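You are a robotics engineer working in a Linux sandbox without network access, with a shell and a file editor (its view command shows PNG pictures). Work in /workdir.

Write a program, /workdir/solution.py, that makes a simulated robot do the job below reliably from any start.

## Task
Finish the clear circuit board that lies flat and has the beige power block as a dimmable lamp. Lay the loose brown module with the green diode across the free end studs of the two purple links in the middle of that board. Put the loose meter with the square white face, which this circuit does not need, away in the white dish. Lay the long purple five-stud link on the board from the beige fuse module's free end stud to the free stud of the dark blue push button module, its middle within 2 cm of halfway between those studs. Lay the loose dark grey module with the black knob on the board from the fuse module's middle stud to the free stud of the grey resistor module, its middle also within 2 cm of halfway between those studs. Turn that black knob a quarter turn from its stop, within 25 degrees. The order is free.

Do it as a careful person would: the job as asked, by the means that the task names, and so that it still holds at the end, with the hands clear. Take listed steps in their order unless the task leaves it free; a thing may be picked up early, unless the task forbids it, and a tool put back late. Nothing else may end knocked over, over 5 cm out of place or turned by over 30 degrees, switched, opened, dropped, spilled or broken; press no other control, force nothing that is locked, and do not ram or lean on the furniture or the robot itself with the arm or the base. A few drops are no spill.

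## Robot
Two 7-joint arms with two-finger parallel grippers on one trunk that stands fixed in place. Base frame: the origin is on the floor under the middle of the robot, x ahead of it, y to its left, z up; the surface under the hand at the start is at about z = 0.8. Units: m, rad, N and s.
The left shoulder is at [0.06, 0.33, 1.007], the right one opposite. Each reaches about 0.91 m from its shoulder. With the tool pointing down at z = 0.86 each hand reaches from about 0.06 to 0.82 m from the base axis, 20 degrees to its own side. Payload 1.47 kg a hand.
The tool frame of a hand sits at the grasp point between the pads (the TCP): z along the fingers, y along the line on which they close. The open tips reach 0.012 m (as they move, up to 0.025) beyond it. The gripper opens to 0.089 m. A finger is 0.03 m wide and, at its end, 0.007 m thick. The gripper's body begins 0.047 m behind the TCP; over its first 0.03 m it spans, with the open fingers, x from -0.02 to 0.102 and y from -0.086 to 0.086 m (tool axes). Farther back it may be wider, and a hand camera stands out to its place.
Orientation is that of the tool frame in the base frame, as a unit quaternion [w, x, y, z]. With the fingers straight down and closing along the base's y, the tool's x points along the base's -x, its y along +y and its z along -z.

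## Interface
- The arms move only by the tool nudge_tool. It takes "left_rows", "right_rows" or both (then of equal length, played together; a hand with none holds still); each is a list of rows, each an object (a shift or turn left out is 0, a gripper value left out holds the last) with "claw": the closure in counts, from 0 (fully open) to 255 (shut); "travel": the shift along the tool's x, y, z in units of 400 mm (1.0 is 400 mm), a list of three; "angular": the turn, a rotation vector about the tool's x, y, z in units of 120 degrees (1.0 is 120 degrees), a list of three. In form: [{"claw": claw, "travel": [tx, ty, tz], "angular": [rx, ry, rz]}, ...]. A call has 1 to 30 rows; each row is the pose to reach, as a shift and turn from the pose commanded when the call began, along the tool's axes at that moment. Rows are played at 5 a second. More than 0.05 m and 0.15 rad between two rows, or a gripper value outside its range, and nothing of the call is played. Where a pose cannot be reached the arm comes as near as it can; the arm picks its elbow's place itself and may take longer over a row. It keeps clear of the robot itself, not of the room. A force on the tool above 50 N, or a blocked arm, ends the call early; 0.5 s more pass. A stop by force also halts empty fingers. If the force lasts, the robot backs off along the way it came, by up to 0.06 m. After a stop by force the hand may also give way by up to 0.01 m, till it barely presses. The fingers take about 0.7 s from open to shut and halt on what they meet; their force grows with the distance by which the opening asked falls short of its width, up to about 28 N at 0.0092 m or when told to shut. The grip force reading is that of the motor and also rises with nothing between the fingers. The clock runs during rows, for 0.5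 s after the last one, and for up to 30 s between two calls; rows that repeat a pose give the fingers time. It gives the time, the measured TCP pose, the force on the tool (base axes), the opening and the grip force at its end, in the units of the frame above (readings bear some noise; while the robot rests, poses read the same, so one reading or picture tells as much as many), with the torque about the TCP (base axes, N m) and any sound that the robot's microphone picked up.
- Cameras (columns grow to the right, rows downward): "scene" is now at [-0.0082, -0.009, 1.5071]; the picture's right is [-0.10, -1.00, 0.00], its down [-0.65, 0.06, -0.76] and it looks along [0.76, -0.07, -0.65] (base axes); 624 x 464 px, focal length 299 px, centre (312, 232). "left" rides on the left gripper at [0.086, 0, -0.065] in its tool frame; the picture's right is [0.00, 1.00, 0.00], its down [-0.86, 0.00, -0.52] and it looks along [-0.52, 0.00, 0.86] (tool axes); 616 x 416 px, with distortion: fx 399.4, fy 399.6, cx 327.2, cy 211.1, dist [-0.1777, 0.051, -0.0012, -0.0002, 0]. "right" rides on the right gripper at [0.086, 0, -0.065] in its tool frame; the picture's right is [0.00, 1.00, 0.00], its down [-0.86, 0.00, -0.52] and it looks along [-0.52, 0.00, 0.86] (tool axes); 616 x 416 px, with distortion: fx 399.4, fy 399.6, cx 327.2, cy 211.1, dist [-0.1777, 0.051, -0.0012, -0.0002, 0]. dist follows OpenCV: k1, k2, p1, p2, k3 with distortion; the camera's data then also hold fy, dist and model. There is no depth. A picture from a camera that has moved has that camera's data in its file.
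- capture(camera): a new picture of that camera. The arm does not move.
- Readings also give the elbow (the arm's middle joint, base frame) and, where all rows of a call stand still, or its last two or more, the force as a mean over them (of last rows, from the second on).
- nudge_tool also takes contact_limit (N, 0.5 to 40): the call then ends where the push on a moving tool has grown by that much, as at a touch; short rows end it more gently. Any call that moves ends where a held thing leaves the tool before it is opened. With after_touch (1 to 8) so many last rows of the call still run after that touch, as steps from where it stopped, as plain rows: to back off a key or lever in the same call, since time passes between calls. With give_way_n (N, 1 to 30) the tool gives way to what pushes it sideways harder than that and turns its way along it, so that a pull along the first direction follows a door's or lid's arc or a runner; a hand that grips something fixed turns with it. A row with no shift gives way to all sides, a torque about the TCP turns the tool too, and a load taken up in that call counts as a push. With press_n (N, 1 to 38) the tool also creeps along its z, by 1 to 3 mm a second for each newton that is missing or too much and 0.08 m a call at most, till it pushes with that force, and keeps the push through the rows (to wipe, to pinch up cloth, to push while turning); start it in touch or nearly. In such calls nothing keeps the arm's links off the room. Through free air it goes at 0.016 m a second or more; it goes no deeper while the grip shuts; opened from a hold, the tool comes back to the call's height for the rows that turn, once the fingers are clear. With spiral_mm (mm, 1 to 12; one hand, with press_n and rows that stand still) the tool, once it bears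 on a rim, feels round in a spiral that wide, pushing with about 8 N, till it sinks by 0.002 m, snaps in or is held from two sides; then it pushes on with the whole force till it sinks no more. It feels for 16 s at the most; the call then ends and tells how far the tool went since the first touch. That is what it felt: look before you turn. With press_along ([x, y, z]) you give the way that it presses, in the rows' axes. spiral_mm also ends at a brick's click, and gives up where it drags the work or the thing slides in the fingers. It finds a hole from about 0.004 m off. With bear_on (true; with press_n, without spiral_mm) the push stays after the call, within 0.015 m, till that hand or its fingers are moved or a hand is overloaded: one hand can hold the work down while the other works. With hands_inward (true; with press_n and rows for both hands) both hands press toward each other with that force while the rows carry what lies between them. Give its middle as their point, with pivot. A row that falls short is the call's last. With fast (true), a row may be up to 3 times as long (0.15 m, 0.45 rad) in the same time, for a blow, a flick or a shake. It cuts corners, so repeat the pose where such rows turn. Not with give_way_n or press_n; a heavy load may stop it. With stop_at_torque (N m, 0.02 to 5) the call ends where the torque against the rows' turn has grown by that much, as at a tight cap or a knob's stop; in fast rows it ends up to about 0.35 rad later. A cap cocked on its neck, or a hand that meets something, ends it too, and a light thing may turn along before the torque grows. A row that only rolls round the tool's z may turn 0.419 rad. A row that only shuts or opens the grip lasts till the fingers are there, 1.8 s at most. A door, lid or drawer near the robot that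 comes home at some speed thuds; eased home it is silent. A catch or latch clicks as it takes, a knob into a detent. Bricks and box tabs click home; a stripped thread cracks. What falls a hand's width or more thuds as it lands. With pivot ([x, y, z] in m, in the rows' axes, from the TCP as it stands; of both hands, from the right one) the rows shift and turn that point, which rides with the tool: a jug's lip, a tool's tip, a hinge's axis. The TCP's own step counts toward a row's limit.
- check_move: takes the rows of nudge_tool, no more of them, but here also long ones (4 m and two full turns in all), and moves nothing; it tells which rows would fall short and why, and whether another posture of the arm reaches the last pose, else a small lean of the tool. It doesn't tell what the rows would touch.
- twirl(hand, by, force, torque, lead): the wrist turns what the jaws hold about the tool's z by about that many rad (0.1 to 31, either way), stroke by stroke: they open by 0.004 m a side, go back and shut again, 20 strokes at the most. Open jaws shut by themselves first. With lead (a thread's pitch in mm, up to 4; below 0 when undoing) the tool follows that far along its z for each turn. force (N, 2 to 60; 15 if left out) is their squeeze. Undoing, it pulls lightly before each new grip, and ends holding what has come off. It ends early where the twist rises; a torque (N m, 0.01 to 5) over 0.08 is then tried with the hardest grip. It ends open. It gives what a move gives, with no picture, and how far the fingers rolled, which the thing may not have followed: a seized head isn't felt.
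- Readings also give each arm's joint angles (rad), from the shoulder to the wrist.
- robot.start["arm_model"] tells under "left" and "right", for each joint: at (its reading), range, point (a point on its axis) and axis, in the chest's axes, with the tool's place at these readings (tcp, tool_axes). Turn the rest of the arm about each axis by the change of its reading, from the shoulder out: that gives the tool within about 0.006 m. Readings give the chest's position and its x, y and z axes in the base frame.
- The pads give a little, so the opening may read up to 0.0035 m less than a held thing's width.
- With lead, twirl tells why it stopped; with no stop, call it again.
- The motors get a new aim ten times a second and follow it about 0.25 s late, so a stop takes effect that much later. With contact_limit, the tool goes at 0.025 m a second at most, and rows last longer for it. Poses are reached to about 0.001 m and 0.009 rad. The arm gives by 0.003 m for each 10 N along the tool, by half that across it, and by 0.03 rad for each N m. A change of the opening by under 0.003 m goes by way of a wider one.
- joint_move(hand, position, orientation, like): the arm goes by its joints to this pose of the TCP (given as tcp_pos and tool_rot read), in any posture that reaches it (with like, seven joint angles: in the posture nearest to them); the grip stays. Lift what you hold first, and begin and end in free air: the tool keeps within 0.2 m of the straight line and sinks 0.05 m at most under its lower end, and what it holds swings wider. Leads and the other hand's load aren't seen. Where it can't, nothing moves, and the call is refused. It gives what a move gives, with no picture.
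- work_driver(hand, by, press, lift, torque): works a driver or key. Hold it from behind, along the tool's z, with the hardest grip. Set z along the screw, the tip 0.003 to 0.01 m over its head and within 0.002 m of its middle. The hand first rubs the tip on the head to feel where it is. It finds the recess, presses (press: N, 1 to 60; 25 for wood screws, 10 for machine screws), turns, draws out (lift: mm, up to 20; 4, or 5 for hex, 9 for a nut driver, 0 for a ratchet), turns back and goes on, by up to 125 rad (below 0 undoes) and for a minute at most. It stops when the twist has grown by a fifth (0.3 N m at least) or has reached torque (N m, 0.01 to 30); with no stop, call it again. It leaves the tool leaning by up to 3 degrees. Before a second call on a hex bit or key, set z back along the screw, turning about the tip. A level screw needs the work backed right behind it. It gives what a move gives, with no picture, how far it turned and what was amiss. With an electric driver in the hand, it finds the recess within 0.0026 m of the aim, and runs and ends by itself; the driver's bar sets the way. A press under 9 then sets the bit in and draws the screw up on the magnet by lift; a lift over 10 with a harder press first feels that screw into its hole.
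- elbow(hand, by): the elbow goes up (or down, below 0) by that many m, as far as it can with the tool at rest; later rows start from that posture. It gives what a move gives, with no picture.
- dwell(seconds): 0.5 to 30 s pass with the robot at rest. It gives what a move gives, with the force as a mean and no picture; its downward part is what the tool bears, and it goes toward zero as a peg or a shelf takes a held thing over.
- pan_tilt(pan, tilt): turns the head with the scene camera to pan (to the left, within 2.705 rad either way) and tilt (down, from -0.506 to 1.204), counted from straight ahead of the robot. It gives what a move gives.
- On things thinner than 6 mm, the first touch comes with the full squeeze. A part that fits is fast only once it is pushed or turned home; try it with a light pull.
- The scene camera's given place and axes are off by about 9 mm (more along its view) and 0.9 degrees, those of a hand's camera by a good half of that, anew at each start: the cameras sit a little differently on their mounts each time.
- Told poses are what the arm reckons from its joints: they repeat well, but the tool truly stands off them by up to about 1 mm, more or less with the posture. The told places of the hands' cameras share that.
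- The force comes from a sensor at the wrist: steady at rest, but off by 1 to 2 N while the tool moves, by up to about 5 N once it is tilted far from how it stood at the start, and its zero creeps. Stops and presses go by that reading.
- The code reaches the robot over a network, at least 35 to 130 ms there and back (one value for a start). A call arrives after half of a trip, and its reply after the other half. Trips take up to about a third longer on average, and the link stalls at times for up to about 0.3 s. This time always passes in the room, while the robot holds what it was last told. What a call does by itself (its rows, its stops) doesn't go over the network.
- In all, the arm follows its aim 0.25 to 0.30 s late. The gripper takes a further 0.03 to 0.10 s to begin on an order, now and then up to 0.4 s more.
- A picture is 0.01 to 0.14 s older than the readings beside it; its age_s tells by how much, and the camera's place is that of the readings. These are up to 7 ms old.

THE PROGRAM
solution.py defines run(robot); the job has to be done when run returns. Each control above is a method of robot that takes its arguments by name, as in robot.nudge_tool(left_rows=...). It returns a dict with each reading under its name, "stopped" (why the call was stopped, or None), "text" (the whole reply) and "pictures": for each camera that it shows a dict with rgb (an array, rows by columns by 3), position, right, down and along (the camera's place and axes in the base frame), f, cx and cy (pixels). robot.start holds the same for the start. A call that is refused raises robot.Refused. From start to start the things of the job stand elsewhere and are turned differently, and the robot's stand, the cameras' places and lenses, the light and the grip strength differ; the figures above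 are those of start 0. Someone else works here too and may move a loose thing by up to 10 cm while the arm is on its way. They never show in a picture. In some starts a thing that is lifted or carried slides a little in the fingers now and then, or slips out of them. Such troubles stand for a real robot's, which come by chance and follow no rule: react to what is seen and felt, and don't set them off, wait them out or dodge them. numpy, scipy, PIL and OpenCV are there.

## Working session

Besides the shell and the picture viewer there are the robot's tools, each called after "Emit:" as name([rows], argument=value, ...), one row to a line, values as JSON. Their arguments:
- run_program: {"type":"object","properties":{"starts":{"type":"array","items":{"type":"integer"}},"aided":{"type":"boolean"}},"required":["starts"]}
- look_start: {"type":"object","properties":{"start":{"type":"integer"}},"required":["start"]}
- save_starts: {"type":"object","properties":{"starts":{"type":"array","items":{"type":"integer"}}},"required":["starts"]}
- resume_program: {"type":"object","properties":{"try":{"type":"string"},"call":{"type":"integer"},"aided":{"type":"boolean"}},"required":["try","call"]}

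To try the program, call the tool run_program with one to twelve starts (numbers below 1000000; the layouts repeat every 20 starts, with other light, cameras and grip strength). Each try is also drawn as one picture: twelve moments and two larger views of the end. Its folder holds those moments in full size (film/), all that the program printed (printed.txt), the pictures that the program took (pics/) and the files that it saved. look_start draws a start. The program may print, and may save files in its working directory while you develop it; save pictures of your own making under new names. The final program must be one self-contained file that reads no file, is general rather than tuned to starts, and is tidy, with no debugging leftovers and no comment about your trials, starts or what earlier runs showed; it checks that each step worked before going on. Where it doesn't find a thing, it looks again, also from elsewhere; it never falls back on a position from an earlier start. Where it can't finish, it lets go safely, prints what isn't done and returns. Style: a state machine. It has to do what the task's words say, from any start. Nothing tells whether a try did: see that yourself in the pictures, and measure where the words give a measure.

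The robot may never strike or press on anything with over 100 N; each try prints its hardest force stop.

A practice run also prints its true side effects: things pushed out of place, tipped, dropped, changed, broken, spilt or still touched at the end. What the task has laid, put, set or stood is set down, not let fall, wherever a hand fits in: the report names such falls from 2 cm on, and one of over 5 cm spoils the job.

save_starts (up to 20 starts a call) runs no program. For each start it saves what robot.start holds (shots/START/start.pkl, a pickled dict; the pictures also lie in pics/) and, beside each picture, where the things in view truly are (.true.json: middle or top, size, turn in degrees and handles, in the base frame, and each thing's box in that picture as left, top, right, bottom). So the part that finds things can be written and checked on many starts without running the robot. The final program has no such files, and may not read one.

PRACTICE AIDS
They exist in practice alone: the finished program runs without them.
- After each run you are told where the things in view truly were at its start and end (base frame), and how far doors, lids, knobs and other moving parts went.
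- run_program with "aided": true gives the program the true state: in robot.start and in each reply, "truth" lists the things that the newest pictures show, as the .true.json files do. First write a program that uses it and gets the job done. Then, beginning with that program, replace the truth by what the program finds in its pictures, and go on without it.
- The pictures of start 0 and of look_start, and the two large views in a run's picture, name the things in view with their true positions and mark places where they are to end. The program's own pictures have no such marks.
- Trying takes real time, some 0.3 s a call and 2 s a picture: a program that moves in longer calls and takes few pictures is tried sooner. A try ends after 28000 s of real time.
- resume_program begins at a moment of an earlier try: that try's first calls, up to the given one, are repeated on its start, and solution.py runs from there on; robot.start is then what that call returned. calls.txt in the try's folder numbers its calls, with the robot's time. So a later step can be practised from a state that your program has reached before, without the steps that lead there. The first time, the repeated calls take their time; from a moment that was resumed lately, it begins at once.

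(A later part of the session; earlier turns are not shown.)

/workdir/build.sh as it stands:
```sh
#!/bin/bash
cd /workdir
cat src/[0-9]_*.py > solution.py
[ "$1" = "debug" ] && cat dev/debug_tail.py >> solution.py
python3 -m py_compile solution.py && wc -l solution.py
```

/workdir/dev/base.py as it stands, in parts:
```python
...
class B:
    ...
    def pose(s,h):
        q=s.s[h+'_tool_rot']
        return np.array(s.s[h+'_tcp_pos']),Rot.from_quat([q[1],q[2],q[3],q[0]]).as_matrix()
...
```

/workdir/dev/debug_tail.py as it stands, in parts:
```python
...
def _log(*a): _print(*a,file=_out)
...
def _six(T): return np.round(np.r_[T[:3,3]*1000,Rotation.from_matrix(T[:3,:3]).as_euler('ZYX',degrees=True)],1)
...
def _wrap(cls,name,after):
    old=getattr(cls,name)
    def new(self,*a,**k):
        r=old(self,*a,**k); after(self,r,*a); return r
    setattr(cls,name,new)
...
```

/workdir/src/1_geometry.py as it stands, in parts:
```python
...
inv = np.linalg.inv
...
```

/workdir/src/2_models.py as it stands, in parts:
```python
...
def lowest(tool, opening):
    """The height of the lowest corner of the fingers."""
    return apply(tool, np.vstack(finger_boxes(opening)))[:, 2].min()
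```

```bash
cd /workdir && cat src/8_job.py dev/debug_tail.py dev/show.sh
```

```text
# ---------------------------------------------------------------- the state machine

ORDER = ("dimmer", "link", "meter", "diode")      # each part leaves room for the fingers at the next
HEAD_TURNS = ((-0.1, 0.85), (-0.5, 0.95), (0.4, 0.85))
LOOKOUTS = [frame(x, y) for x, y in ((-0.25, -0.15), (-0.25, -0.35), (0, -0.25), (0, 0), (0, 0.22), (-0.22, 0.15))]
CALIBRATION_SPINS = DEG * np.array([-80, 0, 80])
POISE = 0.008          # height of a part over its place for the last look
MOST_TRIES, MOST_STEPS = 16, 400


class State(Enum):
    START = auto()
    SURVEY = auto()
    CHOOSE = auto()
    FIND = auto()
    PLAN = auto()
    APPROACH = auto()
    TURN_KNOB = auto()
    GRASP = auto()
    CARRY = auto()
    ALIGN = auto()
    SET_DOWN = auto()
    RECOVER = auto()
    FINISH = auto()
    DONE = auto()


class Job:
    """Each state is the method of its name; it does one step, checks it and gives the next state."""

    def __init__(self, robot):
        self.robot = robot
        self.bench = Bench()
        self.hands = [Hand(robot, name, self.bench) for name in HANDS]
        for hand, other in zip(self.hands, self.hands[::-1]):
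            (centres,), radii = other.arm.balls(other.rest_angles)
            hand.others = centres, radii
        self.hand = self.hands[0]       # the hand at work; the other one rests
        self.scene = None               # the head camera's picture, till something is moved
        self.unsure = {*ORDER, "dish"}  # things that need a look
        self.tries = Counter()
        self.calibrated = self.inspected = False
        self.part = self.pick = self.goal = None
        self.going_home = self.twisting = False

    def run(self):
        state = State.START
        for step in itertools.count():
            if state is State.DONE:
                return self.report()
            if step >= MOST_STEPS:
                state = State.FINISH
            try:
                state = getattr(self, state.name.lower())()
            except (Setback, self.robot.Refused) as trouble:
                print(f"{state.name}: {trouble}")
                state = State.DONE if state is State.FINISH else State.RECOVER

    # -- states

    def start(self):
        for hand in self.hands:
            hand.swing_to(hand.rest_pose, hand.rest_angles[0])
        return State.SURVEY

    def survey(self):
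        """Find the board, and use it to learn how each hand's camera sits on its mount."""
        for hint in self.hints("board", frame(0.6)):
            self.bench.poses["board"] = hint
            if all(self.calibrate(hand) for hand in self.hands):
                self.calibrated = True
                return State.CHOOSE
        raise Setback("the board is not to be seen")

    def choose(self):
        for name in ("dish", *ORDER):
            if name in self.unsure and self.tries[name] < MOST_TRIES:
                self.part = name
                return State.FIND
        for name in ORDER:
            known = self.unsure.isdisjoint((name, base_of(name)))
            if known and not self.is_finished(name) and self.tries[name] < MOST_TRIES:
                self.part, self.inspected = name, False
                return State.PLAN
        if self.inspected:
            return State.FINISH
        self.inspected = True
        self.unsure.update(set(ORDER) - {self.part})
        return State.CHOOSE

    def find(self):
        for place, view, radius in self.places_to_look(self.part):
            if self.look_at(place, view) and self.bench.locate(self.hand.picture(), self.part, place, radius):
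                self.unsure.discard(self.part)
                return State.CHOOSE
        self.tries[self.part] += MOST_TRIES // 2
        raise Setback(f"the {self.part} is not to be seen")

    def plan(self):
        """Choose the hand and grip. The knob is turned first, while its module lies firm on the table."""
        bench, name = self.bench, self.part
        self.tries[name] += 1
        self.twisting = name == "dimmer" and not bench.knob_is_set()
        self.going_home = not self.twisting
        self.pick = plan_knob(self.hands, bench) if self.twisting else plan_pick(self.hands, bench, name, True)
        if self.pick is None:
            self.going_home = self.twisting = False
            self.pick = plan_pick(self.hands, bench, name, False)
        if self.pick is None:
            raise Setback(f"no hand can get a grip on the {name}")
        return State.APPROACH

    def approach(self):
        """Bring the open fingers over the part and see whether it still lies there."""
        hand = self.use(self.pick.hand)
        before = self.bench.poses[self.part]
        self.scene = None
        hand.open_to(self.pick.opening + 0.012)
        hand.travel(raised(before @ self.pick.tool, HOVER))
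        if not self.bench.locate(hand.picture(), self.part, before, 0.06):
            return State.FIND
        if not alike(before, self.bench.poses[self.part], 0.005, 6 * DEG, MODELS[self.part].period):
            return State.CHOOSE
        self.bench.poses[self.part] = facing(self.bench.poses[self.part], before)
        return State.TURN_KNOB if self.twisting else State.GRASP

    def turn_knob(self):
        """Twist the knob, bearing lightly on it so that its module doesn't turn along."""
        hand = self.hand
        if self.bench.knob is None:
            raise Setback("the knob's pointer is not to be seen")
        if self.bench.knob_is_set():
            return State.PLAN
        self.pinch()
        shares = np.r_[np.zeros(6), np.linspace(0, 1, 16), 1]
        turn = (QUARTER_TURN - self.bench.knob) / TURN_UNIT
        hand.play([{"angular": [0, 0, float(share * turn)]} for share in shares], press_n=4)
        hand.open_to(self.pick.opening)
        hand.rise()
        self.bench.knob = None
        seen = self.bench.locate(hand.picture(), self.part, self.bench.poses[self.part], 0.03)
        return State.CHOOSE if seen else State.FIND

    def grasp(self):
        hand = self.hand
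        self.pinch()
        hand.load, hand.grip = self.part, inv(self.pick.tool)
        hand.rise()
        self.watch_load()
        return State.CARRY

    def carry(self):
        """Take the part over its place, or over a spare spot."""
        hand = self.hand
        goals, costs = destinations(self.bench, self.part, hand.pose, self.going_home)
        costs += hand.work_costs(goals @ inv(hand.grip), hand.opening + RELEASE_PLAY, self.part)
        if np.isinf(costs.min()):
            raise Setback(f"the {self.part} can't be set down there with this grip")
        self.goal = goals[costs.argmin()]
        hand.travel(raised(self.goal, min(HOVER, TABLE_Z + CARRY_HEIGHT - self.goal[2, 3])) @ inv(hand.grip))
        return State.ALIGN

    def align(self):
        """See the part and its place in one picture, and correct till the one is over the other."""
        hand, base = self.hand, base_of(self.part)
        leeway = 1 if self.going_home and base == "board" else 5
        for _ in range(6):
            picture = self.watch_load()
            if self.going_home:
                if not self.bench.follow(picture, base):
                    self.unsure.add(base)
                    raise Setback(f"the {base} is not under the hand")
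                self.goal = facing(self.bench.homes(self.part)[0], self.goal)
            offset = inv(self.goal) @ hand.pose @ hand.grip
            if norm(offset[:2, 3]) > 0.012 or tilt_of(offset) > 8 * DEG:
                return State.CARRY
            if (alike(offset, np.eye(4), leeway * 0.0008, leeway * DEG)
                    and tilt_of(offset) < 4 * DEG and offset[2, 3] < 2 * POISE):
                return State.SET_DOWN
            hand.glide(raised(self.goal, POISE) @ inv(hand.grip), step=0.004, contact_limit=4)
        raise Setback(f"the {self.part} does not come over its place")

    def set_down(self):
        """Lay the part down without pressing it onto the studs."""
        hand = self.hand
        hand.lower(raised(self.goal, -0.004) @ inv(hand.grip))
        if self.going_home and (hand.pose @ hand.grip)[2, 3] > self.goal[2, 3] + 0.005:
            raise Setback(f"the {self.part} meets something above its place")
        self.let_go()
        return State.FIND

    def recover(self):
        """Get the hand clear. A part that is still held goes to a spare spot, else straight down."""
        hand = self.hand
        self.scene = None
        if not self.calibrated:
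            self.tries["board"] += MOST_TRIES // 2
            return State.START if self.tries["board"] < MOST_TRIES else State.FINISH
        self.tries[self.part] += 1
        self.unsure.add(self.part)
        if hand.load and self.going_home:
            self.going_home = False
            hand.get_clear()
            return State.CARRY
        self.empty_hand()
        return State.CHOOSE

    def finish(self):
        self.empty_hand()
        self.hand.travel(self.hand.rest_pose)
        return State.DONE

    # -- steps that the states share

    def use(self, hand):
        if hand is not self.hand:
            self.hand.travel(self.hand.rest_pose)
            self.hand = hand
        return hand

    def hints(self, name, near):
        """Places where the head camera may be seeing a thing, looking round if need be."""
        tried = []
        for k, (pan, tilt) in enumerate(HEAD_TURNS):
            if k or self.scene is None:
                self.hand.travel(self.hand.rest_pose)
                self.robot.pan_tilt(pan=pan, tilt=tilt)
                self.scene = Picture(self.robot.capture(camera="scene")["pictures"]["scene"])
            matches = self.bench.matches(self.scene, name, near, 0.52)
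            matches.sort(key=lambda match: -match[0] - 0.15 * (self.bench.gap(match[1][None, :3, 3], name) > 0))
            for _, pose in matches[:2]:
                if not any(alike(pose, other, 0.04, np.pi) for other in tried):
                    tried.append(pose)
                    yield pose

    def places_to_look(self, name):
        """Where it was last, where the head camera sees it, and then all round the board."""
        board = self.bench.poses["board"]
        if name in self.bench.poses:
            yield self.bench.poses[name], CLOSE_VIEW, 0.08
            yield self.bench.poses[name], WIDE_VIEW, 0.18
        for hint in self.hints(name, board):
            yield hint, CLOSE_VIEW, 0.08
        for lookout in LOOKOUTS:
            yield board @ lookout, WIDE_VIEW, 0.2

    def look_at(self, place, view):
        """Bring a hand camera over a place, if one gets there."""
        options = [(hand, *vantage(hand, place[:3, 3], view)) for hand in self.hands]
        options.sort(key=lambda option: option[2] + (option[0] is not self.hand))
        for hand, pose, cost in options:
            if np.isfinite(cost):
                with suppress(NoWay):
                    self.use(hand).travel(pose)
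                    hand.open_to(FULL_OPENING)
                    return True
        return False

    def calibrate(self, hand):
        bench, model = self.bench, MODELS["board"]
        middle = (bench.poses["board"] @ SEATS["diode"])[:3, 3]
        pose, cost = vantage(hand, middle, CLOSE_VIEW, CALIBRATION_SPINS)
        if np.isinf(cost):
            return False
        pictures, poses = [], []
        for spin in CALIBRATION_SPINS:
            self.use(hand).travel(pose @ frame(yaw=spin))
            picture = hand.picture()
            guesses = [slid_along_view(picture, match, height)
                       for _, match in bench.matches(picture, "board", bench.poses["board"], 0.06)[:2]
                       for height in np.linspace(-0.015, 0.015, 6)]
            if not guesses or (sighting := best_fit(picture, model, guesses, LEVEL)).support < 0.45:
                return False
            pictures.append(picture)
            poses.append(sighting.pose)
        bench.poses["board"], hand.correction = solve_mount(pictures, poses)
        return True

    def pinch(self):
        """Go down round the part, feeling for the table beside a flat one; shut and check the grip."""
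        hand, goal = self.hand, self.bench.poses[self.part] @ self.pick.tool
        hand.open_to(self.pick.opening)
        over_table = lowest(goal, self.pick.opening) - TABLE_Z
        feel = over_table < 0.003
        for height, step in ((0.015, 0.005), (0.004 * feel, 0.003)):
            if stopped := hand.glide(raised(goal, height), step, contact_limit=5):
                raise Setback(stopped)
        if feel:
            hand.lower(raised(goal, -over_table - 0.003))
            if hand.pose[2, 3] > goal[2, 3] - over_table + 0.004:
                raise Setback(f"the fingers don't get down beside the {self.part}")
            hand.rise(over_table)
        hand.open_to(0)
        if abs(hand.opening - self.pick.width) > 0.0045:
            width = hand.opening
            hand.open_to(self.pick.opening)
            raise Setback(f"the fingers shut to {width:.3f} m on the {self.part}")

    def watch_load(self):
        """See how the part lies in the fingers now. Gives the picture, with the part blanked out."""
        hand, model = self.hand, MODELS[self.part]
        picture = hand.picture()
        sighting = fit(picture, model, hand.pose @ hand.grip, HELD)
        slid = best_fit(picture, model, [hand.pose @ slip @ hand.grip for slip in SLIPS], ANYHOW)
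        if slid.support > sighting.support + 0.1:
            sighting = slid
        if sighting.support > 0.35:
            hand.grip = inv(hand.pose) @ sighting.pose
        elif self.going_home:
            raise Setback(f"the {self.part} lies oddly in the fingers")
        picture.hide(apply(hand.pose @ hand.grip, model.corners))
        return picture

    def let_go(self):
        hand = self.hand
        self.bench.poses[hand.load] = hand.pose @ hand.grip
        self.unsure.add(hand.load)
        hand.load = None
        hand.open_to(hand.opening + RELEASE_PLAY)
        hand.rise()

    def empty_hand(self):
        hand = self.hand
        if hand.load:
            hand.lower(raised(hand.pose, TABLE_Z - apply(hand.pose, hand.outline())[:, 2].min()))
            self.let_go()
        hand.get_clear()

    def is_finished(self, name):
        return (name not in self.unsure and self.bench.is_home(name)
                and (name != "dimmer" or self.bench.knob_is_set()))

    def report(self):
        undone = [f"the {name} is not in its place" for name in ORDER
                  if name in self.unsure or not self.bench.is_home(name)]
        undone += [] if self.bench.knob_is_set() else ["the knob is not at a quarter turn"]
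        print("Not done: " + "; ".join(undone) if undone else "All parts are in place and the knob is set.")


def run(robot):
    Job(robot).run()


# ======== development logging (not part of the final file)
import pickle, time
np.set_printoptions(suppress=True, linewidth=220)
_out=open('debug.txt','w',buffering=1); _print=print
def _log(*a): _print(*a,file=_out)
def print(*a): _print(*a); _log('!!',*a)
_NAMES={'board':'flat circuit board','dish':'weighing dish','dimmer':'speed control module','diode':'green diode module','link':'five-stud link','meter':'meter module'}
def _six(T): return np.round(np.r_[T[:3,3]*1000,Rotation.from_matrix(T[:3,:3]).as_euler('ZYX',degrees=True)],1)
class _Spy:
    def __init__(s,r): s.r=r; s.start=r.start; s.Refused=r.Refused; s.n=0; s.truth={}; s.t=0; s.log=[]
    def __getattr__(s,k):
        def f(**kw):
            s.n+=1
            rep=getattr(s.r,k)(**kw); s.t=rep.get('t',s.t)
            if k=='capture':
                s.truth={t['name']:t for t in rep.get('truth',[]) if 'centre' in t}
            if rep.get('stopped'): _log(f'      [{s.n}] {k} stopped: {rep["stopped"][:150]}')
            for l in rep['text'].split('\n'):
                if any(w in l.lower() for w in('sound','heard','thud','click')): _log(f'      [{s.n}] {l[:150]}')
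            s.log.append((s.n,k,{a:b for a,b in rep.items() if a not in('pictures','text')}))
            return rep
        return f
def _cmp(name,pose):
    t=_spy.truth.get(_NAMES[name])
    if not t: return ''
    c=apply(pose,np.array([[0,0,t['size'][2]/2]]))[0]
    yaw=wrap(yaw_of(pose)-(t['yaw']+(90 if name=='board' else 0))*DEG,MODELS[name].period)/DEG
    k=_spy.truth.get('speed knob',{}).get('now') if name=='dimmer' else ''
    return f"ERR {np.round((c-t['centre'])*1000,1)} yaw {yaw:.1f} tilt {tilt_of(pose)/DEG:.1f}/{t['tilt']} {k}"
def _wrap(cls,name,after):
    old=getattr(cls,name)
    def new(self,*a,**k):
        r=old(self,*a,**k); after(self,r,*a); return r
    setattr(cls,name,new)
_wrap(Bench,'refine',lambda s,r,p,n,m: _log(f'        refine {n} {_six(r.pose)} sup {r.support:.2f} vis {r.visible:.2f}'))
_wrap(Bench,'matches',lambda s,r,p,n,*a: _log(f'        matches {n}',[(round(sc,2),*np.round(P[:2,3],3).tolist(),round(yaw_of(P)/DEG)) for sc,P in r]))
_wrap(Bench,'locate',lambda s,r,p,n,*a: _log(f'    [{_spy.n}] locate {n} {r}',*( [_six(s.poses[n]),_cmp(n,s.poses[n]),'home',s.is_home(n) if n in ORDER else '',f'knob {s.knob and s.knob/DEG}' if n=='dimmer' else ''] if r else [])))
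_wrap(Bench,'follow',lambda s,r,p,n: _log(f'    [{_spy.n}] follow {n} {r} sup {fit(p,MODELS[n],s.poses[n],LYING).support:.2f}',_six(s.poses[n]),_cmp(n,s.poses[n])))
def _held(s,r):
    P=s.hand.pose@s.hand.grip
    _log(f'    [{_spy.n}] held {s.part} vs plan',_six(s.pick.tool@s.hand.grip),f'w {s.hand.opening}',_cmp(s.part,P),'off',_six(inv(s.goal)@P) if s.goal is not None else '')
_wrap(Job,'watch_load',_held)
_wrap(Job,'calibrate',lambda s,r,h: _log(f'    [{_spy.n}] calibrate {h.name} {r}',_six(h.correction),_six(s.bench.poses['board']),_cmp('board',s.bench.poses['board'])))
_wrap(Job,'plan',lambda s,r: _log('    pick',s.pick.hand.name,_six(s.pick.tool@FINGERS_DOWN),round(s.pick.opening,3),'knob' if s.twisting else ''))
_wrap(Job,'pinch',lambda s,r: _log('    pinched',s.hand.opening,'tool err',_six(inv(s.bench.poses[s.part]@s.pick.tool)@s.hand.pose),s.hand.force))
_wrap(Hand,'lower',lambda s,r,g: _log('    lowered: part z',round((s.pose@s.grip)[2,3],4),'off',_six(inv(g@s.grip)@s.pose@s.grip),s.force))
_oldpic=Hand.picture
def _pic(s):
    before=s.pose; p=_oldpic(s)
    _spy.log.append((_spy.n,'pic',dict(hand=s.name,corr=s.correction,opening=s.opening,load=s.load,grip=s.grip,read=before,pose=s.pose,poses=dict(s.bench.poses),truth=_spy.truth,state=_state[0],part=_state[1])))
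    return p
Hand.picture=_pic
_state=[None,None]
def _announce(name):
    old=getattr(Job,name)
    def new(self):
        _state[:]=name,self.part
        if name!='choose': _log(f'== {name} {self.part} call {_spy.n} t={_spy.t} cpu={time.process_time():.0f}')
        return old(self)
    setattr(Job,name,new)
for _s in State:
    if _s is not State.DONE: _announce(_s.name.lower())
def run(robot):
    global _spy
    _spy=_Spy(robot); t0=time.time()
    try: Job(_spy).run()
    finally:
        pickle.dump(_spy.log,open('log.pkl','wb')); _log('calls',_spy.n,'t',_spy.t,'cpu',round(time.process_time()))
#!/bin/bash
# compact view of a run's debug log: show.sh DIR [regex]
grep -v "^        \|stopped in row" /workdir/runs/$1/debug.txt | sed 's/  */ /g' | grep -E "${2:-.}" | cut -c1-${3:-170}
```

```bash
cd /workdir && ./build.sh debug && ls runs | tail -20
```

```text
1480 solution.py
002_start0
003_start5
004_start5
005_start17
006_start17
008_start1
009_start0
009_start4
009_start6
009_start7
010_start0
011_start0
012_start0
013_start11
013_start14
013_start15
013_start18
013_start2
013_start4
```

Emit:
run_program(starts=[4,7,2,15], aided=true)

```text
start 4: the program crashed; ended at 166 s after 111 calls; force stops 0; side effects: none; picture: runs/014_start4/film.png
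truly, at the start (base frame, m): green diode module middle [0.7, 0.15, 0.805], turned 0.0 degrees; middle diode gap top [0.756, -0.051, 0.818], turned -90.0 degrees; meter module middle [0.842, -0.204, 0.809], turned -90.0 degrees; weighing dish top [0.468, -0.444, 0.802], turned 3.0 degrees; five-stud link middle [0.798, -0.249, 0.805], turned -90.0 degrees; flat circuit board middle [0.798, -0.051, 0.804], turned -90.0 degrees; speed control module middle [0.57, -0.11, 0.806], turned 0.0 degrees; speed knob middle [0.57, -0.11, 0.821], turned to 0.0 degrees (shut 0.0, open 180.0); weighing dish middle [0.468, -0.444, 0.807], turned 3.0 degrees; fuse module middle [0.672, -0.079, 0.809], turned -90.0 degrees; reed switch module middle [0.701, 0.722, 0.817], turned -90.0 degrees; slide switch module middle [0.672, -0.023, 0.816], turned -90.0 degrees
truly, at the end (base frame, m): green diode module middle [0.7, 0.15, 0.805], turned 0.0 degrees; middle diode gap top [0.756, -0.051, 0.818], turned -90.0 degrees; flat circuit board middle [0.798, -0.051, 0.804], turned -90.0 degrees; speed control module middle [0.57, -0.111, 0.806], turned 0.0 degrees; speed knob middle [0.57, -0.111, 0.821], turned to 90.3 degrees (shut 0.0, open 180.0); fuse module middle [0.672, -0.079, 0.809], turned -90.0 degrees; slide switch module middle [0.672, -0.023, 0.816], turned -90.0 degrees; slide switch middle [0.672, -0.02, 0.825], slid to 0.0 (shut 0.0, open 0.006); clear spacer middle [0.728, -0.051, 0.809], turned -90.0 degrees; three-stud link middle [0.728, -0.023, 0.816], turned -90.0 degrees; power block middle [0.701, 0.019, 0.817], turned -90.0 degrees; resistor module middle [0.756, -0.079, 0.81], turned 180.0 degrees; two-stud link middle [0.742, -0.023, 0.809], turned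 0.0 degrees; two-stud link middle [0.77, -0.023, 0.816], turned 0.0 degrees; two-stud link middle [0.784, -0.065, 0.816], turned -90.0 degrees; supply switch middle [0.406, 0.016, 0.705], turned to -12.0 degrees (shut -12.0, open 12.0)
truly, parts that move: speed knob turns from 0 (shut) to 180 (open) degrees: 0 at the start, 0 to 90.3 on the way, 90.3 at the end; supply switch turns from -12 (shut) to 12 (open) degrees: -12 at the start, -12 to -12 on the way, -12 at the end; slide switch slides from 0 (shut) to 6 (open) mm: 0 at the start, 0 to 0 on the way, 0 at the end; push button slides from 0 (shut) to 2 (open) mm: -0 at the start, -0 to -0 on the way, -0 at the end; meter needle turns from 0 (shut) to 95 (open) degrees: 0 at the start, 0 to 0 on the way, 0 at the end
Traceback (most recent call last):
  File "solution.py", line 1478, in run
    try: Job(_spy).run()
         ~~~~~~~~~~~~~^^
  File "solution.py", line 1123, in run
    state = getattr(self, state.name.lower())()
  File "solution.py", line 1471, in new
    return old(self)
  File "solution.py", line 1215, in grasp
    self.pinch()
    ~~~~~~~~~~^^
  File "solution.py", line 1445, in new
    r=old(self,*a,**k); after(self,r,*a); return r
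  File "solution.py", line 1358, in pinch
    hand.lower(raised(goal, -over_table - 0.003))
    ~~~~~~~~~~^^^^^^^^^^^^^^^^^^^^^^^^^^^^^^^^^^^
  File "solution.py", line 1445, in new
    r=old(self,*a,**k); after(self,r,*a); return r
                        ~~~~~^^^^^^^^^^^
  File "solution.py", line 1458, in <lambda>
    _wrap(Hand,'lower',lambda s,r,g: _log('    lowered: part z',round((s.pose@s.grip)[2,3],4),'off',_six(inv(g@s.grip)@s.pose@s.grip),s.force))
                                                                       ~~~~~~^~~~~~~
ValueError: matmul: Input operand 1 does not have enough dimensions (has 0, gufunc core with signature (n?,k),(k,m?)->(n?,m?) requires 1)

start 7: the program crashed; ended at 135 s after 81 calls; force stops 0; side effects: none; picture: runs/014_start7/film.png
truly, at the start (base frame, m): green diode module middle [0.698, 0.066, 0.805], turned 92.0 degrees; middle diode gap top [0.756, -0.101, 0.818], turned -90.0 degrees; meter module middle [0.842, -0.254, 0.809], turned -90.0 degrees; weighing dish top [0.538, -0.296, 0.802], turned 164.0 degrees; five-stud link middle [0.78, -0.32, 0.805], turned -90.0 degrees; flat circuit board middle [0.798, -0.101, 0.804], turned -90.0 degrees; speed control module middle [0.57, -0.16, 0.806], turned 0.0 degrees; speed knob middle [0.57, -0.16, 0.821], turned to 0.0 degrees (shut 0.0, open 180.0); weighing dish middle [0.538, -0.296, 0.807], turned 164.0 degrees; reed switch module middle [0.701, 0.672, 0.817], turned -90.0 degrees; three-stud link middle [0.757, 0.672, 0.816], turned -90.0 degrees; battery block middle [0.729, 0.714, 0.816], turned -90.0 degrees
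truly, at the end (base frame, m): green diode module middle [0.698, 0.066, 0.805], turned 92.0 degrees; middle diode gap top [0.756, -0.101, 0.818], turned -90.0 degrees; flat circuit board middle [0.798, -0.101, 0.804], turned -90.0 degrees; speed control module middle [0.57, -0.161, 0.806], turned -1.0 degrees; speed knob middle [0.57, -0.161, 0.821], turned to 89.3 degrees (shut 0.0, open 180.0); fuse module middle [0.672, -0.129, 0.809], turned -90.0 degrees; slide switch module middle [0.672, -0.073, 0.816], turned -90.0 degrees; slide switch middle [0.672, -0.07, 0.825], slid to 0.0 (shut 0.0, open 0.006); weighing dish middle [0.538, -0.296, 0.807], turned 164.0 degrees; clear spacer middle [0.728, -0.101, 0.809], turned -90.0 degrees; three-stud link middle [0.728, -0.073, 0.816], turned -90.0 degrees; power block middle [0.7, -0.031, 0.817], turned -90.0 degrees; resistor module middle [0.756, -0.129, 0.81], turned 180.0 degrees; two-stud link middle [0.742, -0.073, 0.809], turned 0.0 degrees; power plug middle [0.706, -0.02, 0.839], turned -90.0 degrees; two-stud link middle [0.77, -0.073, 0.816], turned 0.0 degrees
truly, parts that move: speed knob turns from 0 (shut) to 180 (open) degrees: 0 at the start, 0 to 89.3 on the way, 89.3 at the end; slide switch slides from 0 (shut) to 6 (open) mm: 0 at the start, 0 to 0 on the way, 0 at the end; supply switch turns from -12 (shut) to 12 (open) degrees: -12 at the start, -12 to -12 on the way, -12 at the end; push button slides from 0 (shut) to 2 (open) mm: -0 at the start, -0 to -0 on the way, -0 at the end; meter needle turns from 0 (shut) to 95 (open) degrees: 0 at the start, 0 to 0 on the way, 0 at the end
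Traceback (most recent call last):
  File "solution.py", line 1478, in run
    try: Job(_spy).run()
         ~~~~~~~~~~~~~^^
  File "solution.py", line 1123, in run
    state = getattr(self, state.name.lower())()
  File "solution.py", line 1471, in new
    return old(self)
  File "solution.py", line 1215, in grasp
    self.pinch()
    ~~~~~~~~~~^^
  File "solution.py", line 1445, in new
    r=old(self,*a,**k); after(self,r,*a); return r
  File "solution.py", line 1358, in pinch
    hand.lower(raised(goal, -over_table - 0.003))
    ~~~~~~~~~~^^^^^^^^^^^^^^^^^^^^^^^^^^^^^^^^^^^
  File "solution.py", line 1445, in new
    r=old(self,*a,**k); after(self,r,*a); return r
                        ~~~~~^^^^^^^^^^^
  File "solution.py", line 1458, in <lambda>
    _wrap(Hand,'lower',lambda s,r,g: _log('    lowered: part z',round((s.pose@s.grip)[2,3],4),'off',_six(inv(g@s.grip)@s.pose@s.grip),s.force))
                                                                       ~~~~~~^~~~~~~
ValueError: matmul: Input operand 1 does not have enough dimensions (has 0, gufunc core with signature (n?,k),(k,m?)->(n?,m?) requires 1)

start 2: the program crashed; ended at 137 s after 79 calls; force stops 0; side effects: none; picture: runs/014_start2/film.png
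truly, at the start (base frame, m): green diode module middle [0.562, 0.118, 0.805], turned -115.0 degrees; middle diode gap top [0.606, -0.051, 0.818], turned -90.0 degrees; meter module middle [0.692, -0.204, 0.809], turned -90.0 degrees; weighing dish top [0.301, -0.134, 0.802], turned -115.0 degrees; five-stud link middle [0.63, -0.226, 0.805], turned -90.0 degrees; flat circuit board middle [0.648, -0.051, 0.804], turned -90.0 degrees; speed control module middle [0.42, -0.11, 0.806], turned 0.0 degrees; speed knob middle [0.42, -0.11, 0.821], turned to 0.0 degrees (shut 0.0, open 180.0); reed switch module middle [0.551, 0.722, 0.817], turned -90.0 degrees; three-stud link middle [0.607, 0.722, 0.816], turned -90.0 degrees; weighing dish middle [0.301, -0.134, 0.807], turned -115.0 degrees; battery block middle [0.579, 0.764, 0.816], turned -90.0 degrees; three-stud link middle [0.579, 0.806, 0.816], turned 0.0 degrees; fan middle [0.635, 0.806, 0.84], turned to -0.0 degrees (shut 0.0, open 360.0); fuse module middle [0.522, -0.079, 0.809], turned -90.0 degrees; fan motor module middle [0.635, 0.806, 0.819], turned 180.0 degrees
truly, at the end (base frame, m): green diode module middle [0.562, 0.118, 0.805], turned -115.0 degrees; middle diode gap top [0.606, -0.051, 0.818], turned -90.0 degrees; meter module middle [0.692, -0.204, 0.809], turned -90.0 degrees; weighing dish top [0.301, -0.134, 0.802], turned -115.0 degrees; five-stud link middle [0.63, -0.226, 0.805], turned -90.0 degrees; flat circuit board middle [0.648, -0.051, 0.804], turned -90.0 degrees; speed control module middle [0.42, -0.109, 0.806], turned -1.0 degrees; speed knob middle [0.42, -0.109, 0.821], turned to 89.1 degrees (shut 0.0, open 180.0); fuse module middle [0.522, -0.079, 0.809],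 turned -90.0 degrees; weighing dish middle [0.301, -0.134, 0.807], turned -115.0 degrees; slide switch module middle [0.522, -0.023, 0.816], turned -90.0 degrees; slide switch middle [0.522, -0.02, 0.825], slid to 0.0 (shut 0.0, open 0.006); clear spacer middle [0.578, -0.051, 0.809], turned -90.0 degrees; three-stud link middle [0.578, -0.023, 0.816], turned -90.0 degrees; power block middle [0.551, 0.019, 0.817], turned -90.0 degrees; resistor module middle [0.606, -0.079, 0.81], turned 180.0 degrees
truly, parts that move: speed knob turns from 0 (shut) to 180 (open) degrees: 0 at the start, 0 to 89.1 on the way, 89.1 at the end; fan turns from 0 (shut) to 360 (open) degrees: -0 at the start, -0 to -0 on the way, -0 at the end; slide switch slides from 0 (shut) to 6 (open) mm: 0 at the start, 0 to 0 on the way, 0 at the end; supply switch turns from -12 (shut) to 12 (open) degrees: -12 at the start, -12 to -12 on the way, -12 at the end; meter needle turns from 0 (shut) to 95 (open) degrees: 0 at the start, 0 to 0 on the way, 0 at the end; push button slides from 0 (shut) to 2 (open) mm: -0 at the start, -0 to -0 on the way, -0 at the end
Traceback (most recent call last):
  File "solution.py", line 1478, in run
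    try: Job(_spy).run()
         ~~~~~~~~~~~~~^^
  File "solution.py", line 1123, in run
    state = getattr(self, state.name.lower())()
  File "solution.py", line 1471, in new
    return old(self)
  File "solution.py", line 1215, in grasp
    self.pinch()
    ~~~~~~~~~~^^
  File "solution.py", line 1445, in new
    r=old(self,*a,**k); after(self,r,*a); return r
  File "solution.py", line 1358, in pinch
    hand.lower(raised(goal, -over_table - 0.003))
    ~~~~~~~~~~^^^^^^^^^^^^^^^^^^^^^^^^^^^^^^^^^^^
  File "solution.py", line 1445, in new
    r=old(self,*a,**k); after(self,r,*a); return r
                        ~~~~~^^^^^^^^^^^
  File "solution.py", line 1458, in <lambda>
    _wrap(Hand,'lower',lambda s,r,g: _log('    lowered: part z',round((s.pose@s.grip)[2,3],4),'off',_six(inv(g@s.grip)@s.pose@s.grip),s.force))
                                                                       ~~~~~~^~~~~~~
ValueError: matmul: Input operand 1 does not have enough dimensions (has 0, gufunc core with signature (n?,k),(k,m?)->(n?,m?) requires 1)

start 15: the program crashed; ended at 138 s after 84 calls; force stops 0; side effects: none; picture: runs/014_start15/film.png
truly, at the start (base frame, m): green diode module middle [0.646, 0.217, 0.805], turned 95.0 degrees; middle diode gap top [0.707, 0.049, 0.818], turned -90.0 degrees; meter module middle [0.792, -0.104, 0.809], turned -90.0 degrees; weighing dish top [0.521, -0.323, 0.802], turned -25.0 degrees; five-stud link middle [0.719, -0.178, 0.805], turned -90.0 degrees; flat circuit board middle [0.749, 0.049, 0.804], turned -90.0 degrees; speed control module middle [0.52, -0.01, 0.806], turned 0.0 degrees; speed knob middle [0.52, -0.01, 0.821], turned to 0.0 degrees (shut 0.0, open 180.0); reed switch module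 middle [0.651, 0.822, 0.817], turned -90.0 degrees; three-stud link middle [0.707, 0.822, 0.816], turned -90.0 degrees; battery block middle [0.679, 0.864, 0.816], turned -90.0 degrees; three-stud link middle [0.679, 0.906, 0.816], turned 0.0 degrees; weighing dish middle [0.521, -0.323, 0.807], turned -25.0 degrees; fan middle [0.735, 0.906, 0.84], turned to -0.0 degrees (shut 0.0, open 360.0)
truly, at the end (base frame, m): green diode module middle [0.646, 0.217, 0.805], turned 95.0 degrees; middle diode gap top [0.707, 0.049, 0.818], turned -90.0 degrees; meter module middle [0.792, -0.104, 0.809], turned -90.0 degrees; weighing dish top [0.521, -0.323, 0.802], turned -25.0 degrees; flat circuit board middle [0.749, 0.049, 0.804], turned -90.0 degrees; speed control module middle [0.52, -0.01, 0.806], turned 0.0 degrees; speed knob middle [0.52, -0.01, 0.821], turned to 90.2 degrees (shut 0.0, open 180.0); fuse module middle [0.623, 0.021, 0.809], turned -90.0 degrees; slide switch module middle [0.623, 0.077, 0.816], turned -90.0 degrees; slide switch middle [0.623, 0.08, 0.825], slid to 0.0 (shut 0.0, open 0.006); clear spacer middle [0.679, 0.049, 0.809], turned -90.0 degrees; three-stud link middle [0.679, 0.077, 0.816], turned -90.0 degrees; power block middle [0.651, 0.119, 0.817], turned -90.0 degrees; resistor module middle [0.707, 0.021, 0.81], turned 180.0 degrees; two-stud link middle [0.693, 0.077, 0.809], turned 0.0 degrees; power plug middle [0.657, 0.13, 0.839], turned -90.0 degrees
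truly, parts that move: speed knob turns from 0 (shut) to 180 (open) degrees: 0 at the start, 0 to 90.2 on the way, 90.2 at the end; fan turns from 0 (shut) to 360 (open) degrees: -0 at the start, -0 to -0 on the way, -0 at the end; slide switch slides from 0 (shut) to 6 (open) mm: 0 at the start, 0 to 0 on the way, 0 at the end; supply switch turns from -12 (shut) to 12 (open) degrees: -12 at the start, -12 to -12 on the way, -12 at the end; push button slides from 0 (shut) to 2 (open) mm: -0 at the start, -0 to -0 on the way, -0 at the end; meter needle turns from 0 (shut) to 95 (open) degrees: 0 at the start, 0 to 0 on the way, 0 at the end
Traceback (most recent call last):
  File "solution.py", line 1478, in run
    try: Job(_spy).run()
         ~~~~~~~~~~~~~^^
  File "solution.py", line 1123, in run
    state = getattr(self, state.name.lower())()
  File "solution.py", line 1471, in new
    return old(self)
  File "solution.py", line 1215, in grasp
    self.pinch()
    ~~~~~~~~~~^^
  File "solution.py", line 1445, in new
    r=old(self,*a,**k); after(self,r,*a); return r
  File "solution.py", line 1358, in pinch
    hand.lower(raised(goal, -over_table - 0.003))
    ~~~~~~~~~~^^^^^^^^^^^^^^^^^^^^^^^^^^^^^^^^^^^
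  File "solution.py", line 1445, in new
    r=old(self,*a,**k); after(self,r,*a); return r
                        ~~~~~^^^^^^^^^^^
  File "solution.py", line 1458, in <lambda>
    _wrap(Hand,'lower',lambda s,r,g: _log('    lowered: part z',round((s.pose@s.grip)[2,3],4),'off',_six(inv(g@s.grip)@s.pose@s.grip),s.force))
                                                                       ~~~~~~^~~~~~~
ValueError: matmul: Input operand 1 does not have enough dimensions (has 0, gufunc core with signature (n?,k),(k,m?)->(n?,m?) requires 1)
```

```bash
cd /workdir && python3 - <<'E'
p='dev/debug_tail.py'; s=open(p).read()
s=s.replace("r=old(self,*a,**k); after(self,r,*a); return r","r=old(self,*a,**k)\n        try: after(self,r,*a)\n        except Exception as e: _log('LOGERR',name,repr(e))\n        return r")
s=s.replace("_wrap(Hand,'lower',lambda s,r,g: _log('    lowered: part z',round((s.pose@s.grip)[2,3],4),'off',_six(inv(g@s.grip)@s.pose@s.grip),s.force))","_wrap(Hand,'lower',lambda s,r,g: _log('    lowered: part z',round((s.pose@s.grip)[2,3],4),'off',_six(inv(g@s.grip)@s.pose@s.grip),s.force) if s.load else _log('    felt table at',round(lowest(s.pose,s.opening),4),s.force))")
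open(p,'w').write(s)
E
./build.sh debug
```

```text
1483 solution.py
```

Emit:
run_program(starts=[4,7], aided=true)

```text
start 4: the program ran to its end; ended at 378 s after 257 calls; force stops 0; side effects: none; picture: runs/015_start4/film.png
truly, at the start (base frame, m): green diode module middle [0.7, 0.15, 0.805], turned 0.0 degrees; middle diode gap top [0.756, -0.051, 0.818], turned -90.0 degrees; meter module middle [0.842, -0.204, 0.809], turned -90.0 degrees; weighing dish top [0.468, -0.444, 0.802], turned 3.0 degrees; five-stud link middle [0.798, -0.249, 0.805], turned -90.0 degrees; flat circuit board middle [0.798, -0.051, 0.804], turned -90.0 degrees; speed control module middle [0.57, -0.11, 0.806], turned 0.0 degrees; speed knob middle [0.57, -0.11, 0.821], turned to 0.0 degrees (shut 0.0, open 180.0); weighing dish middle [0.468, -0.444, 0.807], turned 3.0 degrees; fuse module middle [0.672, -0.079, 0.809], turned -90.0 degrees; reed switch module middle [0.701, 0.722, 0.817], turned -90.0 degrees; slide switch module middle [0.672, -0.023, 0.816], turned -90.0 degrees
truly, at the end (base frame, m): green diode module middle [0.757, -0.051, 0.826], turned 0.0 degrees; middle diode gap top [0.756, -0.051, 0.818], turned -90.0 degrees; meter module middle [0.47, -0.447, 0.813], turned -177.0 degrees; weighing dish top [0.468, -0.444, 0.802], turned 3.0 degrees; five-stud link middle [0.729, -0.108, 0.818], turned 0.0 degrees; flat circuit board middle [0.798, -0.051, 0.804], turned -90.0 degrees; speed control module middle [0.7, -0.079, 0.819], turned 180.0 degrees; speed knob middle [0.7, -0.077, 0.834], turned to 88.8 degrees (shut 0.0, open 180.0)
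truly, parts that move: speed knob turns from 0 (shut) to 180 (open) degrees: 0 at the start, 0 to 89 on the way, 88.8 at the end; supply switch turns from -12 (shut) to 12 (open) degrees: -12 at the start, -12 to -12 on the way, -12 at the end; slide switch slides from 0 (shut) to 6 (open) mm: 0 at the start, 0 to 0 on the way, 0 at the end; push button slides from 0 (shut) to 2 (open) mm: -0 at the start, -0 to -0 on the way, -0 at the end; meter needle turns from 0 (shut) to 95 (open) degrees: 0 at the start, 0 to 0.1 on the way, 0.1 at the end
TURN_KNOB: the fingers shut to 0.000 m on the dimmer
All parts are in place and the knob is set.

start 7: the program ran to its end; ended at 298 s after 195 calls; force stops 0; side effects: none; picture: runs/015_start7/film.png
truly, at the start (base frame, m): green diode module middle [0.698, 0.066, 0.805], turned 92.0 degrees; middle diode gap top [0.756, -0.101, 0.818], turned -90.0 degrees; meter module middle [0.842, -0.254, 0.809], turned -90.0 degrees; weighing dish top [0.538, -0.296, 0.802], turned 164.0 degrees; five-stud link middle [0.78, -0.32, 0.805], turned -90.0 degrees; flat circuit board middle [0.798, -0.101, 0.804], turned -90.0 degrees; speed control module middle [0.57, -0.16, 0.806], turned 0.0 degrees; speed knob middle [0.57, -0.16, 0.821], turned to 0.0 degrees (shut 0.0, open 180.0); weighing dish middle [0.538, -0.296, 0.807], turned 164.0 degrees; reed switch module middle [0.701, 0.672, 0.817], turned -90.0 degrees; three-stud link middle [0.757, 0.672, 0.816], turned -90.0 degrees; battery block middle [0.729, 0.714, 0.816], turned -90.0 degrees
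truly, at the end (base frame, m): green diode module middle [0.757, -0.102, 0.826], turned 0.0 degrees; middle diode gap top [0.756, -0.101, 0.818], turned -90.0 degrees; meter module middle [0.538, -0.296, 0.813], turned 165.0 degrees; weighing dish top [0.538, -0.296, 0.802], turned 164.0 degrees; five-stud link middle [0.728, -0.157, 0.818], turned 0.0 degrees; flat circuit board middle [0.798, -0.101, 0.804], turned -90.0 degrees; speed control module middle [0.7, -0.128, 0.819], turned 0.0 degrees
truly, parts that move: speed knob turns from 0 (shut) to 180 (open) degrees: 0 at the start, 0 to 88.3 on the way, 88.3 at the end; slide switch slides from 0 (shut) to 6 (open) mm: 0 at the start, 0 to 0 on the way, 0 at the end; supply switch turns from -12 (shut) to 12 (open) degrees: -12 at the start, -12 to -12 on the way, -12 at the end; push button slides from 0 (shut) to 2 (open) mm: -0 at the start, -0 to -0 on the way, -0 at the end; meter needle turns from 0 (shut) to 95 (open) degrees: 0 at the start, 0 to 0.2 on the way, 0.1 at the end
All parts are in place and the knob is set.
```

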